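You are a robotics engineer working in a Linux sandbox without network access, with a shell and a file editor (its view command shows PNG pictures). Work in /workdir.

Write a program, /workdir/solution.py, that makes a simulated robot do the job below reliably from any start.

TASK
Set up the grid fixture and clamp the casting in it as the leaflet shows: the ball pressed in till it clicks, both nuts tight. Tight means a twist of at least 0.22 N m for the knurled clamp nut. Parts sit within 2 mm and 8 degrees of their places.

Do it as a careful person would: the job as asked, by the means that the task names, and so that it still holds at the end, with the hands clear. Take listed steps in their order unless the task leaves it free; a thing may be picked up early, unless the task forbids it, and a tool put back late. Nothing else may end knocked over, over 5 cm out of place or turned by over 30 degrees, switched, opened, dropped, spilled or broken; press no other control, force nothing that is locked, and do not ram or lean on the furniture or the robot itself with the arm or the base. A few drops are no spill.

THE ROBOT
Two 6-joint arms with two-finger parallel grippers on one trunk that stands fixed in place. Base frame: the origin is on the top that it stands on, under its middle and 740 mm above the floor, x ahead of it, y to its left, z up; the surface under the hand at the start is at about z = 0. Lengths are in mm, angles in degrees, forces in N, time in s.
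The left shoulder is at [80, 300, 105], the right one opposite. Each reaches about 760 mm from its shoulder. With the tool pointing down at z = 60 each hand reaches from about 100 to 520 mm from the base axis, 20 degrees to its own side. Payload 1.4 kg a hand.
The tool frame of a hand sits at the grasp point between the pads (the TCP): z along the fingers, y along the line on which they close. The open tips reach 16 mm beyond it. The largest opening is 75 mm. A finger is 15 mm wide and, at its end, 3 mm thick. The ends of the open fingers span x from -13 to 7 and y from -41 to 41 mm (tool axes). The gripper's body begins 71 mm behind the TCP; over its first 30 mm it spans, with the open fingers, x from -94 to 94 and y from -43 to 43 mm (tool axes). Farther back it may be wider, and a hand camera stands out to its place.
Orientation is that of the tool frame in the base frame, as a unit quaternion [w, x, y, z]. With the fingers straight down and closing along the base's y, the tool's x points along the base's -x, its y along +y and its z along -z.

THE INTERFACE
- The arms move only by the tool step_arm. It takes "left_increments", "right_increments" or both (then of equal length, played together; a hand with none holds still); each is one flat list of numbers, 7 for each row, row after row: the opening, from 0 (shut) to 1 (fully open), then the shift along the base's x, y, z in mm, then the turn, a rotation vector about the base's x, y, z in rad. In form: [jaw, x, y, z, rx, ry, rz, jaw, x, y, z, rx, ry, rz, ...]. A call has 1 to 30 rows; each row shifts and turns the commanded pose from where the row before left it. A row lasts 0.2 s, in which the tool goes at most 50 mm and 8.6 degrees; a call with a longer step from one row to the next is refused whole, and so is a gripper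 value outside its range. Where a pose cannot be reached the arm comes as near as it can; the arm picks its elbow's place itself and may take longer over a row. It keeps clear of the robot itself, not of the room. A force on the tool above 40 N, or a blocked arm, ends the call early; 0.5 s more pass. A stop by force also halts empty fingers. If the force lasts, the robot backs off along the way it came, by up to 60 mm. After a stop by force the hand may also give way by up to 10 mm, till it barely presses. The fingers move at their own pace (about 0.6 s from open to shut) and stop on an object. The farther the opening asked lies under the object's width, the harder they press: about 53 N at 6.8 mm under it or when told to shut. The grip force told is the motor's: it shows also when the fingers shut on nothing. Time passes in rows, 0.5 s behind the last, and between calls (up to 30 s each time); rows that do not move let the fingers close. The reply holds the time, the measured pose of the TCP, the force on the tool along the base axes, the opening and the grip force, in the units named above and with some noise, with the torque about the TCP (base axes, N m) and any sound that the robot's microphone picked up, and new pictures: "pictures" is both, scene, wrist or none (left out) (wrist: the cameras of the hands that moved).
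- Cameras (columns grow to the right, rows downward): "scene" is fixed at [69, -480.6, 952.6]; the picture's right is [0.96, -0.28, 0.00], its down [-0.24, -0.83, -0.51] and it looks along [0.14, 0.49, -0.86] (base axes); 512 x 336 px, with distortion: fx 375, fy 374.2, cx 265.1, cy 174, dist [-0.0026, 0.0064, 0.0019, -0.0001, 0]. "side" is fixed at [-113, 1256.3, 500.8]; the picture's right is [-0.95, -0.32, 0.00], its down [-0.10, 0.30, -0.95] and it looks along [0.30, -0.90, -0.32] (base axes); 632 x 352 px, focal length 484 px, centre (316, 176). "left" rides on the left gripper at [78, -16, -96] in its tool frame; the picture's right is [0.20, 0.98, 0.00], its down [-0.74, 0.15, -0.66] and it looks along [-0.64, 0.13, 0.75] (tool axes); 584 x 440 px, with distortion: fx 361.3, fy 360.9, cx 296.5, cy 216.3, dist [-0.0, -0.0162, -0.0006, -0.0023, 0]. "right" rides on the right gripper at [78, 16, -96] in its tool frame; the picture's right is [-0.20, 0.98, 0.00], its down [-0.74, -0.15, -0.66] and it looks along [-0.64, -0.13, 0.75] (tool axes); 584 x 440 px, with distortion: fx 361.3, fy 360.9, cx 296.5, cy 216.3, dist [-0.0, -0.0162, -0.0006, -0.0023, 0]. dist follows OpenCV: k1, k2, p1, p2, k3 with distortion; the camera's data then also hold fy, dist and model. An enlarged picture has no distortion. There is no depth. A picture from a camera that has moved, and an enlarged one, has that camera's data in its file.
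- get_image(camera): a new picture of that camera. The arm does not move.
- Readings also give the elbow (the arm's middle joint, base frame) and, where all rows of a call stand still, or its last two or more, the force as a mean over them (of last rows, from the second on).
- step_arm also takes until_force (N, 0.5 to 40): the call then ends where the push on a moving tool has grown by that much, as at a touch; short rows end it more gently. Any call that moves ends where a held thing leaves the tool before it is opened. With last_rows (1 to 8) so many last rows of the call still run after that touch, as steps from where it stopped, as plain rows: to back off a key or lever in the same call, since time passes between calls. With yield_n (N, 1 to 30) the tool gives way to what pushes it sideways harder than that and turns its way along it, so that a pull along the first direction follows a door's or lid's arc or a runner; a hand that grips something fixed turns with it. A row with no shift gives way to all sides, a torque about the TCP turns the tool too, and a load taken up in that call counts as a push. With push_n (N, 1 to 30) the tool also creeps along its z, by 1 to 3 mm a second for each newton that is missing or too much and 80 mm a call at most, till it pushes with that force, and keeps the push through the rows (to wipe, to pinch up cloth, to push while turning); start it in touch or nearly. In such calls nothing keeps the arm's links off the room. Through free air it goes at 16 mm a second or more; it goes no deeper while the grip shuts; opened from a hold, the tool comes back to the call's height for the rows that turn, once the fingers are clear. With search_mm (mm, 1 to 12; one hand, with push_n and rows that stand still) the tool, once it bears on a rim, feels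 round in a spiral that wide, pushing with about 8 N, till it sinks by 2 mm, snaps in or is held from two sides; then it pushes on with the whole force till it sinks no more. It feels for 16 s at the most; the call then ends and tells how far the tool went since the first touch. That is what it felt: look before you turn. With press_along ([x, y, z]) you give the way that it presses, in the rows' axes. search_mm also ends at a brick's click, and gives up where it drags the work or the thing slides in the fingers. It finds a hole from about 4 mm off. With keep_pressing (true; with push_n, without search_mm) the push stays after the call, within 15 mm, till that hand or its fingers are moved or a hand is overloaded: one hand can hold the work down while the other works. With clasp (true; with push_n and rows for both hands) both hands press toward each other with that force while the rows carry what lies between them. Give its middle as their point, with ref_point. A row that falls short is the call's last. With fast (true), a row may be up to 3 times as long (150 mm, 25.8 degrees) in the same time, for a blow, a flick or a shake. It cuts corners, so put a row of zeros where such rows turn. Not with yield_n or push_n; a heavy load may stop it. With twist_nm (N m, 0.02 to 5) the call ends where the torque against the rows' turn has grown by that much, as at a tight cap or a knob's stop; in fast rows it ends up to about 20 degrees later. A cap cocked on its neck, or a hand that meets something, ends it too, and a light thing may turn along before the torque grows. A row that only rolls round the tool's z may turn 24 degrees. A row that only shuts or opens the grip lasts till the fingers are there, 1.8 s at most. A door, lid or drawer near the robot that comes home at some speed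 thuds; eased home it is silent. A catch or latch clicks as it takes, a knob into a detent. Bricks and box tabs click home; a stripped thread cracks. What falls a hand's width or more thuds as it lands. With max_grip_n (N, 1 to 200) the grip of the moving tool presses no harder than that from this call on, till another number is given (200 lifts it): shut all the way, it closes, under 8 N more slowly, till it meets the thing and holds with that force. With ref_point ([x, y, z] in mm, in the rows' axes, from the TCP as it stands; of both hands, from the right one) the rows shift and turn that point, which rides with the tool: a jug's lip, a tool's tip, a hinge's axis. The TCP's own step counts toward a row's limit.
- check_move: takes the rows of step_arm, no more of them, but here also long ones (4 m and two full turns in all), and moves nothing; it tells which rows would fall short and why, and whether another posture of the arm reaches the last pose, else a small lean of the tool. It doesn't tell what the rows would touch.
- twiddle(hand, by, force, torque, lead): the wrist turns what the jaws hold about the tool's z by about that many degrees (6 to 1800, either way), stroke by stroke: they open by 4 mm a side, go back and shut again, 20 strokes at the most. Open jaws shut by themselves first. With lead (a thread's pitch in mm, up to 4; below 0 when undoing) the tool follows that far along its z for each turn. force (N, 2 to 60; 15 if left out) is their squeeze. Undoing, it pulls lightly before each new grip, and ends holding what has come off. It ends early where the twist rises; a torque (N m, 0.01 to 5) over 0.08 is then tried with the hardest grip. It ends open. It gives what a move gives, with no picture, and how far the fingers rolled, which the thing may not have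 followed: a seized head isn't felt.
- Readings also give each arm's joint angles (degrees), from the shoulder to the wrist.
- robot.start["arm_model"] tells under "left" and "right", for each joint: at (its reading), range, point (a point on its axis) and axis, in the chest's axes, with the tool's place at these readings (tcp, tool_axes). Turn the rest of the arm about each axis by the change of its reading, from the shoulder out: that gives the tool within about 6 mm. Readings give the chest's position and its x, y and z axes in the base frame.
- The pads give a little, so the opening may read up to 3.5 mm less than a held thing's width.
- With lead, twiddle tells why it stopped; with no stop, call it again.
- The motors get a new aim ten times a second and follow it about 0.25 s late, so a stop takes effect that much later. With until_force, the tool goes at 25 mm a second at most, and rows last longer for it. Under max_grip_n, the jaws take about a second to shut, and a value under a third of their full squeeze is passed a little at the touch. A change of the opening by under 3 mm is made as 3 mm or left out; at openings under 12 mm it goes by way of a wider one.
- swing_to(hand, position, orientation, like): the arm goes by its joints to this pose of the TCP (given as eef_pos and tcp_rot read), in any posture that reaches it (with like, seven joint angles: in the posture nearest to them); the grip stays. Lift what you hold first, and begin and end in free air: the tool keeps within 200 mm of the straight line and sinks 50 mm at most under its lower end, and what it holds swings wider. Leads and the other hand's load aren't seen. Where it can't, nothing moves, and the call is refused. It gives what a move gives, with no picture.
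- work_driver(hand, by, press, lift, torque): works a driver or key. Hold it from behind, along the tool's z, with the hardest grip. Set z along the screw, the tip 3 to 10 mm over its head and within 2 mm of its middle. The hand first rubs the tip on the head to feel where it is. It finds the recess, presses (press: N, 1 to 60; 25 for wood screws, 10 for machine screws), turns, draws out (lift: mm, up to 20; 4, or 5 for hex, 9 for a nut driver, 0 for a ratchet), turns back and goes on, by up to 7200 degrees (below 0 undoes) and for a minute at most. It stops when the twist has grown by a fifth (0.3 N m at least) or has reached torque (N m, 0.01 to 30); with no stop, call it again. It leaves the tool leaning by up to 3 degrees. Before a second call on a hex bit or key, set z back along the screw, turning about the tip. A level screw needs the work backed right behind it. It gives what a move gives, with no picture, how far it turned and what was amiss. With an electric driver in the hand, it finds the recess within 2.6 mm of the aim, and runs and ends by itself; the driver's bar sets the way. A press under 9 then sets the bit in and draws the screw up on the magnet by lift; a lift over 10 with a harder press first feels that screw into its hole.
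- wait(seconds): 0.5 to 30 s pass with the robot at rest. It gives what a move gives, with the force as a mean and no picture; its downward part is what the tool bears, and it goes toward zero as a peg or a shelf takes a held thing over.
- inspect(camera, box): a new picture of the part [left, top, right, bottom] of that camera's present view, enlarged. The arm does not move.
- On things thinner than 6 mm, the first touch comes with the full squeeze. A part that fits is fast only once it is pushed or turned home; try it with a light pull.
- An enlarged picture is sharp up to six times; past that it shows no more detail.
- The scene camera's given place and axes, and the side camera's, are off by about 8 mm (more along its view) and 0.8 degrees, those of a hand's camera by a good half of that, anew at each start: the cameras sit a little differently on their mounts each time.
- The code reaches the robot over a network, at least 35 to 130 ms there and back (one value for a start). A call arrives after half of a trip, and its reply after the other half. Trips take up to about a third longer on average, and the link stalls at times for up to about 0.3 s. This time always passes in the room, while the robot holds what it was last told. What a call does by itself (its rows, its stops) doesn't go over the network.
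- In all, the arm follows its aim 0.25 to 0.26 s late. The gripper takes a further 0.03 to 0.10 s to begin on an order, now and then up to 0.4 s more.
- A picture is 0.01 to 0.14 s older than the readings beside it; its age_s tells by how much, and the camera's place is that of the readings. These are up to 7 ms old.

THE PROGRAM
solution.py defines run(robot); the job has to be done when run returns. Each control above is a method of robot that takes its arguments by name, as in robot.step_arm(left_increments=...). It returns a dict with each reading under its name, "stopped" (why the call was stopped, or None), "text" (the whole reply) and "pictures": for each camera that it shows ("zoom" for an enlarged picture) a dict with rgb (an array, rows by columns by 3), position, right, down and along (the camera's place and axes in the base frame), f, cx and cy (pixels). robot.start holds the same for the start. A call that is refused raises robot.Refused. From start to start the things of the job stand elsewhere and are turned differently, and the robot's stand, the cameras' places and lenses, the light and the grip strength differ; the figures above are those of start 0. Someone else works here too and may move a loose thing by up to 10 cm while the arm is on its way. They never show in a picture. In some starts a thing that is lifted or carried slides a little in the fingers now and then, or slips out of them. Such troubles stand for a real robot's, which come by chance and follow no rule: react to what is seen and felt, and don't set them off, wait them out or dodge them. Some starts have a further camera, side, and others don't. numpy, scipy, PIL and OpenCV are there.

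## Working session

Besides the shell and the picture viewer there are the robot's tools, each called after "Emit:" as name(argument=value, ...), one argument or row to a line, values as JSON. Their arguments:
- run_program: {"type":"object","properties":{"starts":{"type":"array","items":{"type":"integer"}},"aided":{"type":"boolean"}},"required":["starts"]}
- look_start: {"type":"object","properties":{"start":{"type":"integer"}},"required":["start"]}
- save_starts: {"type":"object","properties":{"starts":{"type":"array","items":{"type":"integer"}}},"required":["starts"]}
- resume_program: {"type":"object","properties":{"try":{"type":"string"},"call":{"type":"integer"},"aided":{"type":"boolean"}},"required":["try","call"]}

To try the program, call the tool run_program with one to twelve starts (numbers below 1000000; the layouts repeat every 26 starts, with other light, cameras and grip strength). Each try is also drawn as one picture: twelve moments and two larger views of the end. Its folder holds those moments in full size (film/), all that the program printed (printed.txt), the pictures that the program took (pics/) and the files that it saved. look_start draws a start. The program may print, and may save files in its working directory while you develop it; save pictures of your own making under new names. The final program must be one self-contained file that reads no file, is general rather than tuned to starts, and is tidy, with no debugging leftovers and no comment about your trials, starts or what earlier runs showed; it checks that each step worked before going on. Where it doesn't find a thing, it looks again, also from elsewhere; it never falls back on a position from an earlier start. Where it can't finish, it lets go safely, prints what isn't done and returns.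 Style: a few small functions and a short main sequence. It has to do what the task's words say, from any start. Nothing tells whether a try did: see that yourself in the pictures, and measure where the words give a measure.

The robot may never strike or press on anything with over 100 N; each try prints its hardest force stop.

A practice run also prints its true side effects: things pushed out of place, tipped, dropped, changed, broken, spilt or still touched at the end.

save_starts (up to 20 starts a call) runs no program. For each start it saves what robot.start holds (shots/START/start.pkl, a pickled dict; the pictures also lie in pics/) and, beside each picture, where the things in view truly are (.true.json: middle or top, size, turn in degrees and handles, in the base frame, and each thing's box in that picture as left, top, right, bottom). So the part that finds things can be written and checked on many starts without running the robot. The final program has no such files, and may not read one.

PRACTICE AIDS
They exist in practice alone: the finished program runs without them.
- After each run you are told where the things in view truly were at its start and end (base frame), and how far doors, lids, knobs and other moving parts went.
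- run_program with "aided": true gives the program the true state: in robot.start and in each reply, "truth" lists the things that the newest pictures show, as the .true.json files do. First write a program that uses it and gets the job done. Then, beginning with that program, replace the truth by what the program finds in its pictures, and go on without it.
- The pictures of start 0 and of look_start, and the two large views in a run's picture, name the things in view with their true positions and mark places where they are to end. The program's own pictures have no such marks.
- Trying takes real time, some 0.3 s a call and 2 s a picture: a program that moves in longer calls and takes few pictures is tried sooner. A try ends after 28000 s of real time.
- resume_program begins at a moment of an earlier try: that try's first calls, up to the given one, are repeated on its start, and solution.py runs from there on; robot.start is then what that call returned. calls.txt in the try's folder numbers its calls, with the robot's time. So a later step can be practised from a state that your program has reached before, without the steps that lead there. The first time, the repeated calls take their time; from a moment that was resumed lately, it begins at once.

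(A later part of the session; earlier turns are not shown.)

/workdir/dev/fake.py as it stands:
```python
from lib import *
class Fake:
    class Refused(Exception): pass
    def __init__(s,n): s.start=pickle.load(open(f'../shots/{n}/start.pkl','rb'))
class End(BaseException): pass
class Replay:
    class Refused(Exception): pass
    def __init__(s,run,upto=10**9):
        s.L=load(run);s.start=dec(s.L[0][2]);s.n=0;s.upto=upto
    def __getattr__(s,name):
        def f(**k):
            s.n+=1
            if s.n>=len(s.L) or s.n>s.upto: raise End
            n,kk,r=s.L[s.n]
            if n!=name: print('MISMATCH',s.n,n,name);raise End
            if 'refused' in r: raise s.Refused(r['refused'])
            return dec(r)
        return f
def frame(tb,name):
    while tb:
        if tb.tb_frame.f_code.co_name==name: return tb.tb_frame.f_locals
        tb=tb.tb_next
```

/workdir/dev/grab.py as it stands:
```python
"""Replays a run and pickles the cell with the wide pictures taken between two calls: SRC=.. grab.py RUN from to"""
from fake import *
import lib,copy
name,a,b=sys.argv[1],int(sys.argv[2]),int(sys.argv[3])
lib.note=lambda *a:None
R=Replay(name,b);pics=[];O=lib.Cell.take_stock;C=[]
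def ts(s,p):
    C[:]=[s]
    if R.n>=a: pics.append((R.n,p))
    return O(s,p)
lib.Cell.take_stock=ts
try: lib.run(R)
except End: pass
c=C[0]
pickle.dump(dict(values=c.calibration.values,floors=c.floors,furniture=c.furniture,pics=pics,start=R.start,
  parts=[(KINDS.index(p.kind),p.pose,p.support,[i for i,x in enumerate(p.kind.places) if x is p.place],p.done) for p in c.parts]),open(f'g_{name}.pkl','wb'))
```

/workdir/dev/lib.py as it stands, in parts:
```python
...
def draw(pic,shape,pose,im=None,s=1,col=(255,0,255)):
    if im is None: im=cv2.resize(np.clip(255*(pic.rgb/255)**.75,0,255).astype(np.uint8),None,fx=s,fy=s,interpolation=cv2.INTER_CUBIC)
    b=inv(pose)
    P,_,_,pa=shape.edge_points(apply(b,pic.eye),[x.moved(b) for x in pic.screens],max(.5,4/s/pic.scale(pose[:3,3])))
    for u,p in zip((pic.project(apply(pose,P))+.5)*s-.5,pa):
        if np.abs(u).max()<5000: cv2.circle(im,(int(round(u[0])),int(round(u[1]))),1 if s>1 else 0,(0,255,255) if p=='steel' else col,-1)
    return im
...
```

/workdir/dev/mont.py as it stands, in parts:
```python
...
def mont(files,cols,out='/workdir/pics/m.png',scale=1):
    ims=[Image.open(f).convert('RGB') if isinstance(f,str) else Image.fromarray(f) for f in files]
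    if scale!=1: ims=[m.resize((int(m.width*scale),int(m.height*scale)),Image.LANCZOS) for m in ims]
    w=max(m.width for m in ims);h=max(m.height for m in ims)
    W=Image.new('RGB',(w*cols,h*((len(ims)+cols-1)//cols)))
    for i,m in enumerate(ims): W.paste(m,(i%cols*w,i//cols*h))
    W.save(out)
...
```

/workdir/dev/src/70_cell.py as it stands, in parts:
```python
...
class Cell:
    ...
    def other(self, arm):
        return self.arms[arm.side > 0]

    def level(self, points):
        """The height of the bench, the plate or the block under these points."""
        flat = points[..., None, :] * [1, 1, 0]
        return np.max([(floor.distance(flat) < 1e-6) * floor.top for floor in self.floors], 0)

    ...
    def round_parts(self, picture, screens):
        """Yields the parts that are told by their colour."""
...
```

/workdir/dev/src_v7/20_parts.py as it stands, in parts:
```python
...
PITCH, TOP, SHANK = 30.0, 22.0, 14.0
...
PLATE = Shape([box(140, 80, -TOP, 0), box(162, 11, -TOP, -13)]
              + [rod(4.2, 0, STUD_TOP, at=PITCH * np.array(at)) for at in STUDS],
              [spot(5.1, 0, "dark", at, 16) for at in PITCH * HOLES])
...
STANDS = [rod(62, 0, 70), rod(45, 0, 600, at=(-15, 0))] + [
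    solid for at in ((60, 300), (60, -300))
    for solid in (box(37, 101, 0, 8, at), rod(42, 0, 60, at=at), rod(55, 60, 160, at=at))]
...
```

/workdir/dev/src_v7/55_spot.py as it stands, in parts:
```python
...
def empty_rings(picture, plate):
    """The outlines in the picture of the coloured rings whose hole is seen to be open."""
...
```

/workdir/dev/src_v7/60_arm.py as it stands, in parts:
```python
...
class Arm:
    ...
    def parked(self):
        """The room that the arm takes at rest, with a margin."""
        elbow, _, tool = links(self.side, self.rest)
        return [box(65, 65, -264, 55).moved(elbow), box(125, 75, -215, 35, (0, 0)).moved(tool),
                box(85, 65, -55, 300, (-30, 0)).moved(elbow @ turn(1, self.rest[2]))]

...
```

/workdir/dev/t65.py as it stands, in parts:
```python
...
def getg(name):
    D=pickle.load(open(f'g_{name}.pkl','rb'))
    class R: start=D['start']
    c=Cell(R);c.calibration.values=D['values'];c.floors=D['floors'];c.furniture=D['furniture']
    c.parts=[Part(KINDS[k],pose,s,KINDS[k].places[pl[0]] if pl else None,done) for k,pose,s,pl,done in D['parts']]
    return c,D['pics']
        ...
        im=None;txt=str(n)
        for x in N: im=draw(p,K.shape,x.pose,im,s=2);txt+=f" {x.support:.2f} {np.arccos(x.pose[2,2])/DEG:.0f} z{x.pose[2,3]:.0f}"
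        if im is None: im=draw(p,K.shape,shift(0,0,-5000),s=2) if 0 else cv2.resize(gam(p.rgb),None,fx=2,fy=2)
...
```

View /workdir/pics/m.png

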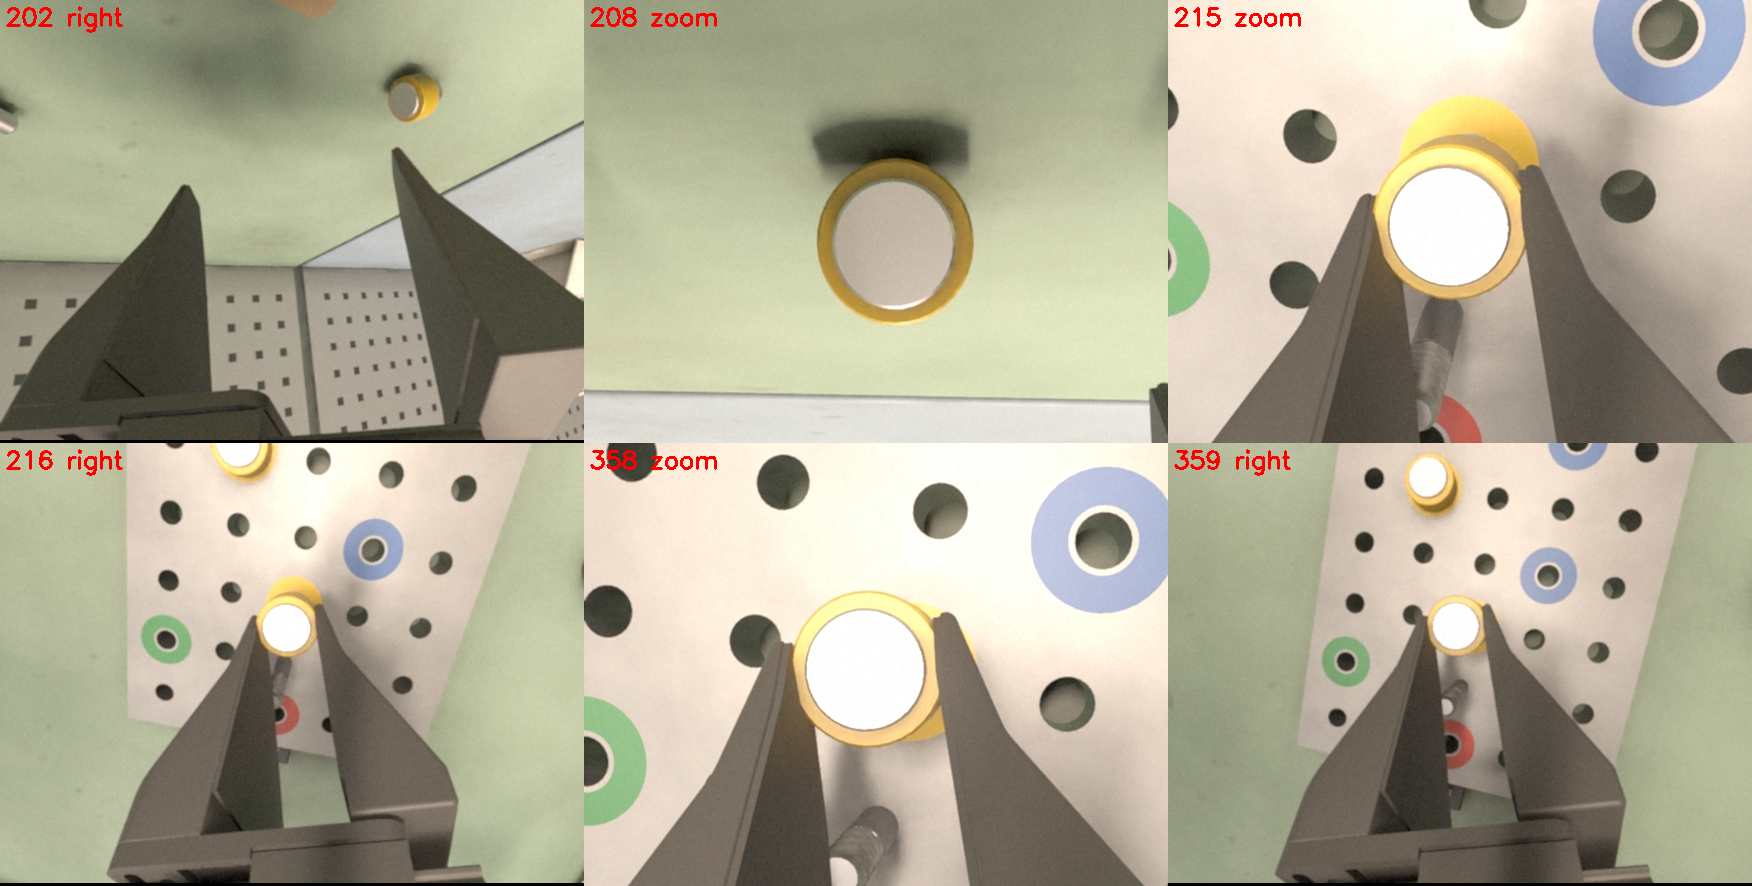

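```bash
cd /workdir/dev; export OMP_NUM_THREADS=1 OPENBLAS_NUM_THREADS=1; SRC=src_v7 python3 grab.py 032_start17 0 152; cat > t67.py <<'E'
from t65 import *
c,pics=getg(sys.argv[1]);ims=[]
for i,(n,p) in enumerate(pics):
    screens = STANDS + c.furniture + c.floors[1:] + c.other(p).parked()
    ph=[x for x in c.round_parts(p,screens) if c.level(x.body)==TOP]
    if ph:
        im=draw(p,PLATE,c.plate)
        for o in empty_rings(p,c.plate): cv2.polylines(im,[o],True,(0,255,0))
        cv2.putText(im,f"{i} {p.side} "+' '.join(f'{x.support:.2f}' for x in ph),(5,25),0,.7,(255,0,0),2);ims.append(im)
mont(ims,3)
E
python3 t67.py 032_start17; grep " plate " ../runs/032_start17/notes.txt | head -24
```

```text
[7 0] plate right 0.99 682 [ 348.49 -229.08    7.51    1.86    0.16  -91.44]
[11 0] plate right 1.0 576 [ 3.83 -3.5  -0.   -0.59 -0.26 -0.26]
[17 0] plate right 0.99 616 [-0.5   1.58 -2.76 -0.27  1.55 -0.17]
[22 0] plate right 1.0 612 [ 0.94 -0.16  0.67  0.65  0.29  0.26]
[29 0] plate right 1.0 602 [-0.39  0.31 -1.5  -0.35  0.04  0.08]
[33 0] plate right 1.0 477 [-1.38 -0.57  0.65 -0.03  0.16 -0.01]
[37 0] plate right 0.99 653 [ 0.62  0.61  0.46  0.12 -0.01  0.12]
[43 0] plate left 1.0 677 [ 18.8  -14.98  20.09  -3.09  -0.12   2.5 ]
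[47 0] plate left 1.0 664 [-5.69 -5.83  5.75 -0.94 -0.15 -0.06]
[51 0] plate left 1.0 612 [ 0.91  1.32  0.96 -0.07  0.11  0.17]
[61 0] plate left 1.0 648 [ 2.07  3.29  0.68  0.05 -0.32  0.2 ]
[65 0] plate left 1.0 679 [ 4.37  2.67 -1.14  0.04 -0.09  0.54]
[69 0] plate left 1.0 606 [-1.56 -0.69  2.03 -0.35  0.1  -0.11]
[73 0] plate left 1.0 641 [ 0.41 -0.44  0.2  -0.06  0.1   0.08]
[166 0]   plate 1.0 944 [-1.15 -0.75  1.25  0.02  0.23 -0.07]
[173 0]   plate 1.0 945 [-0.99 -0.29  1.46  0.04  0.04  0.05]
[189 0]   plate 1.0 554 [-0.82 -1.27  0.66 -0.02 -0.08 -0.14]
[196 0]   plate 1.0 374 [-0.44 -0.72  1.04 -0.1  -0.04 -0.02]
[216 0]   plate 1.0 525 [-1.59  0.24  1.35  0.02  0.09 -0.05]
[273 0]   plate 1.0 584 [-0.79 -0.39  2.01  0.13 -0.01 -0.12]
[301 0]   plate 0.99 582 [-0.52  0.16  1.91  0.11 -0.   -0.24]
[334 0]   plate 1.0 538 [-0.77 -0.16  2.1   0.12 -0.2  -0.27]
[359 0]   plate 1.0 536 [-0.69 -0.04  2.12  0.17 -0.15 -0.26]
[374 0]   plate 1.0 530 [-0.46  0.96  2.34  0.15 -0.23 -0.08]
```

View /workdir/pics/m.png

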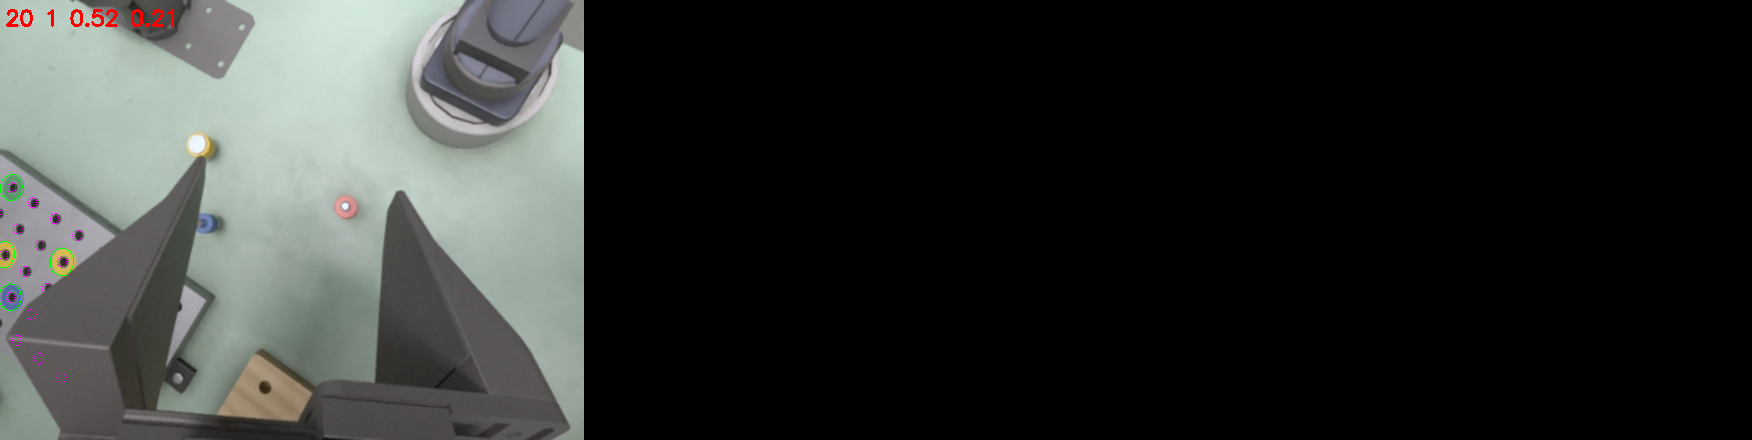

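```bash
cd /workdir; f(){ grep -v "every row is in reach" runs/$1/notes.txt | awk -v a=$2 -v b=$3 '{n=substr($1,2)+0; if($1 ~ /^\[/ && n>=a && n<=b) print}' | cut -c1-${4:-250}; }; echo 33; f 032_start33 265 440 330 | awk '!/check_move/ || ++c%4==1' | head -70; f 032_start33 872 886 330
```

```text
33
[266 0]   held 0.81 261 [ 0.46 -0.15 -0.55  0.22  0.   -0.05]
[267 0]   plate 1.0 604 [ 0.32  0.26  0.13  0.18 -0.19  0.09]
[270 566]   over [-0.95  0.05 -0.66 -0.02  0.07 -0.12]
[271 571]   down [ 0.43 -0.59  6.24 -0.06  0.58 -0.03] [ 0.7  0.2 -0.7]
[272 575]   home [-0.77  0.92 -0.19 -0.11  0.34 -0.14] [-1.2 -1.5 -0.9]
[275 0]   plate 1.0 528 [ 0.14  0.42  0.09  0.13 -0.17 -0.1 ]
[276 0]   seated locating pin 0.76 205 [ 0.36 -0.5   0.62 -0.52 -0.31  0.  ] [0.76 0.76 0.74 0.2 ]
[279 0]   > check_move None ["left hand would fall short: row 13, 14, 15, 16, 17, 18, 19, 20, 21, 22, 23, 24, 25, 26, 27, 28, 29, 30 (row 13: the arm would meet the robot's body; short by 8.0 mm and 0.0 degrees; no clear posture reaches the last pose from here; it does with the tool turned by [-7.0, 13.0, 0.0] degrees about the 
[282 0] leg locating pin 39.0 left from [143.86 262.37  20.92] 1 tilt 10 to [381.47 -68.64  22.  ] 1 tilt 10 span 18
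[284 590]   > step_arm stopped in row 13 (left hand): the arm was blocked (arm near the robot's body); the commanded pose is now the measured one ['stops so far: 1', "stopped in row 13 (left hand): the arm was blocked (arm near the robot's body); the commanded pose is now the measured one"]
[284 590] TROUBLE the left arm: stopped in row 13 (left hand): the arm was blocked (arm near the robot's body); the commanded pose is now the measured one
[285 591]   > step_arm None ['stops so far: 1']
[286 594]   > step_arm None ['stops so far: 1']
[288 0]   > check_move None ["left hand would fall short: row 12, 13, 14, 15, 16, 17, 18, 19, 20, 21, 22, 23, 24, 25, 26, 27, 28, 29, 30 (row 12: the arm would meet the robot's body; short by 14.0 mm and 3.0 degrees; no clear posture reaches the last pose from here)"]
[293 598]   > step_arm None ['stops so far: 1']
[294 0] leg locating pin 44.0 right from [143.86 262.37  20.92] 1 tilt 50 to [381.47 -68.64  22.  ] 1 tilt 50 span 18
[296 604]   > step_arm None ['stops so far: 1']
[297 607]   > step_arm None ['stops so far: 1']
[298 612]   > step_arm None ['stops so far: 1']
[300 0] loose locating pin 0 0.77 [-0.93 -0.05  2.31  0.02  0.   -0.  ]
[301 0]   > check_move None ["right hand would fall short: row 15, 16, 17, 18, 19, 20, 21 (row 15: the arm would meet the robot's body; short by 9.0 mm and 0.0 degrees; another posture of the arm reaches the last pose)"]
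[303 622]   > step_arm None ['stops so far: 1']
[304 625]   > step_arm None ['stops so far: 1']
[308 0]   > check_move None ["right hand would fall short: row 14, 15, 16, 17, 18, 19, 20, 21 (row 14: the arm would meet the robot's body; short by 7.0 mm and 0.0 degrees; another posture of the arm reaches the last pose)"]
[312 0]   > check_move None ["left hand would fall short: row 12, 13, 14, 15, 16, 17, 18, 19, 20, 21, 22, 23, 24, 25, 26, 27, 28, 29, 30 (row 12: the arm would meet the robot's body; short by 12.0 mm and 3.0 degrees; no clear posture reaches the last pose from here)"]
[316 0]   > check_move None ["left hand would fall short: row 12, 13, 14, 15, 16, 17, 18, 19, 20, 21, 22, 23, 24, 25, 26, 27, 28, 29, 30 (row 12: the arm would meet the robot's body; short by 26.0 mm and 6.0 degrees; no clear posture reaches the last pose from here)"]
[317 0] leg locating pin 74.0 left from [142.94 262.32  23.23] 1 tilt 20 to [381.47 -68.64  22.  ] 1 tilt 20 span 18
[319 629]   > step_arm None ['stops so far: 1']
[320 632]   > step_arm None ["left hand out of reach, approached as far as the arm can: row 9 (row 9: the arm would meet the robot's body; short by 3.0 mm and 1.0 degrees)", 'stops so far: 1']
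[320 632] TROUBLE the left arm: a pose was out of reach
[321 633]   > step_arm None ['stops so far: 1']
[322 634]   > step_arm None ["left hand out of reach, approached as far as the arm can: row 1 (row 1: the arm would meet the robot's body; short by 4.0 mm and 1.0 degrees)", 'stops so far: 1']
[326 638]   > step_arm None ['stops so far: 1']
[328 0]   > check_move None ["right hand would fall short: row 14, 15, 16, 17, 18, 19, 20 (row 14: the arm would meet the robot's body; short by 3.0 mm and 0.0 degrees; another posture of the arm reaches the last pose)"]
[332 0] leg locating pin 55.0 left from [142.94 262.32  23.23] 1 tilt 15 to [381.47 -68.64  22.  ] 1 tilt 15 span 18
[334 641]   > step_arm None ['stops so far: 1']
[335 642]   > step_arm None ["left hand out of reach, approached as far as the arm can: row 3 (row 3: the arm would meet the robot's body; short by 8.0 mm and 3.0 degrees)", 'stops so far: 1']
[335 642] TROUBLE the left arm: a pose was out of reach
[336 644]   > step_arm None ['stops so far: 1']
[337 644]   > step_arm None ["left hand out of reach, approached as far as the arm can: row 1 (row 1: the arm would meet the robot's body; short by 4.0 mm and 1.0 degrees)", 'stops so far: 1']
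[338 0]   > check_move None ["left hand would fall short: row 12, 13, 14, 15, 16, 17, 18, 19, 20, 21, 22, 23, 24, 25, 26, 27, 28, 29, 30 (row 12: the arm would meet the robot's body; short by 18.0 mm and 4.0 degrees; no clear posture reaches the last pose from here)"]
[343 648]   > step_arm None ['stops so far: 1']
[344 0]   > check_move None ["right hand would fall short: row 14, 15, 16, 17, 18, 19, 20 (row 14: the arm would meet the robot's body; short by 3.0 mm and 0.0 degrees; another posture of the arm reaches the last pose)"]
[348 0]   > check_move None ["left hand would fall short: row 12, 13, 14, 15, 16, 17, 18, 19, 20, 21, 22, 23, 24, 27, 28, 29, 30 (row 12: the arm would meet the robot's body; short by 12.0 mm and 3.0 degrees; no clear posture reaches the last pose from here)"]
[352 0]   > check_move None ["left hand would fall short: row 12, 13, 14, 15, 16, 17, 18, 19, 20, 21, 22, 23, 24, 25, 26, 27, 28, 29, 30 (row 12: the arm would meet the robot's body; short by 16.0 mm and 5.0 degrees; no clear posture reaches the last pose from here)"]
[353 0] leg locating pin 82.0 left from [142.94 262.32  23.23] 1 tilt 20 to [381.47 -68.64  22.  ] 1 tilt 20 span 18
[355 652]   > step_arm None ["left hand out of reach, approached as far as the arm can: row 12 (row 12: the arm would meet the robot's body; short by 5.0 mm and 1.0 degrees)", 'stops so far: 1']
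[355 652] TROUBLE the left arm: a pose was out of reach
[356 654]   > step_arm None ['stops so far: 1']
[357 655]   > step_arm None ["left hand out of reach, approached as far as the arm can: row 3 (row 3: the arm would meet the robot's body; short by 14.0 mm and 3.0 degrees)", 'stops so far: 1']
[362 661]   > step_arm None ['stops so far: 1']
[364 0]   > check_move None ["right hand would fall short: row 14, 15, 16, 17, 18, 19, 20 (row 14: the arm would meet the robot's body; short by 3.0 mm and 0.0 degrees; another posture of the arm reaches the last pose)"]
[368 0]   > check_move None ["right hand would fall short: row 14, 15, 16, 17, 18, 19, 20, 21 (row 14: the arm would meet the robot's body; short by 7.0 mm and 0.0 degrees; another posture of the arm reaches the last pose)"]
[370 0] leg locating pin 68.0 left from [142.94 262.32  23.23] 1 tilt 15 to [381.47 -68.64  22.  ] 1 tilt 15 span 18
[372 664]   > step_arm None ["left hand out of reach, approached as far as the arm can: row 12 (row 12: the arm would meet the robot's body; short by 5.0 mm and 1.0 degrees)", 'stops so far: 1']
[372 664] TROUBLE the left arm: a pose was out of reach
[373 666]   > step_arm None ['stops so far: 1']
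[374 667]   > step_arm None ["left hand out of reach, approached as far as the arm can: row 3 (row 3: the arm would meet the robot's body; short by 14.0 mm and 3.0 degrees)", 'stops so far: 1']
[377 0]   > check_move None ["left hand would fall short: row 12, 13, 14, 15, 16, 17, 18, 19, 20, 21, 22, 23, 24, 25, 26, 27, 28, 29, 30 (row 12: the arm would meet the robot's body; short by 12.0 mm and 3.0 degrees; no clear posture reaches the last pose from here)"]
[380 671]   > step_arm None ['stops so far: 1']
[383 0]   > check_move None ["right hand would fall short: row 14, 15, 16, 17, 18, 19, 20 (row 14: the arm would meet the robot's body; short by 3.0 mm and 0.0 degrees; another posture of the arm reaches the last pose)"]
[386 0] leg locating pin 68.0 left from [142.94 262.32  23.23] 1 tilt 15 to [381.47 -68.64  22.  ] 1 tilt 15 span 18
[388 674]   > step_arm None ['stops so far: 1']
[389 675]   > step_arm None ["left hand out of reach, approached as far as the arm can: row 1 (row 1: the arm would meet the robot's body; short by 5.0 mm and 2.0 degrees)", 'stops so far: 1']
[389 675] TROUBLE the left arm: a pose was out of reach
[390 677]   > step_arm None ['stops so far: 1']
[391 678]   > step_arm None ["left hand out of reach, approached as far as the arm can: row 1 (row 1: the arm would meet the robot's body; short by 4.0 mm and 1.0 degrees)", 'stops so far: 1']
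[394 681]   > step_arm None ['stops so far: 1']
[395 0]   > check_move None ["right hand would fall short: row 14, 15, 16, 17, 18, 19, 20 (row 14: the arm would meet the robot's body; short by 3.0 mm and 0.0 degrees; another posture of the arm reaches the last pose)"]
[399 0]   > check_move None ["left hand would fall short: row 12, 13, 14, 15, 16, 17, 27, 28, 29, 30 (row 12: the arm would meet the robot's body; short by 10.0 mm and 2.0 degrees; no clear posture reaches the last pose from here; it does with the tool turned by [-9.0, 29.0, 0.0] degrees about the base axes)"]
[872 0]   seated clamp nut 0.91 257 [ 0.18  0.21 -6.83  0.14  0.11 -0.01] [0.91 0.17 0.21 0.16]
[873 1748]   > step_arm None ['stops so far: 1']
[874 0] leg clamp nut 20.0 right from [ 156.29 -286.93   13.42] 1 tilt 20 to [352.32  51.57  62.  ] 1 tilt 20 span 32
[881 1756]   > step_arm None ['stops so far: 1']
[882 1756]   > step_arm None ["right hand out of reach, approached as far as the arm can: row 2 (row 2: the arm would meet the robot's body; short by 3.0 mm and 1.0 degrees)", 'stops so far: 1']
[882 1756] TROUBLE the right arm: a pose was out of reach
[883 1758]   > step_arm None ['stops so far: 1']
[884 1759]   > step_arm None ["right hand out of reach, approached as far as the arm can: row 3 (row 3: the arm would meet the robot's body; short by 7.0 mm and 2.0 degrees)", 'stops so far: 1']
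[885 0]   > check_move None ["right hand would fall short: row 29, 30 (row 29: the arm would meet the robot's body; short by 3.0 mm and 0.0 degrees; no clear posture reaches the last pose from here; it does with the tool turned by [-9.0, 11.0, 5.0] degrees about the base axes)"]
[886 0]   > check_move None ["right hand would fall short: row 27, 28, 29, 30 (row 27: the arm would meet the robot's body; short by 10.0 mm and 0.0 degrees; no clear posture reaches the last pose from here; it does with the tool turned by [-7.0, 12.0, 6.0] degrees about the base axes)"]
```

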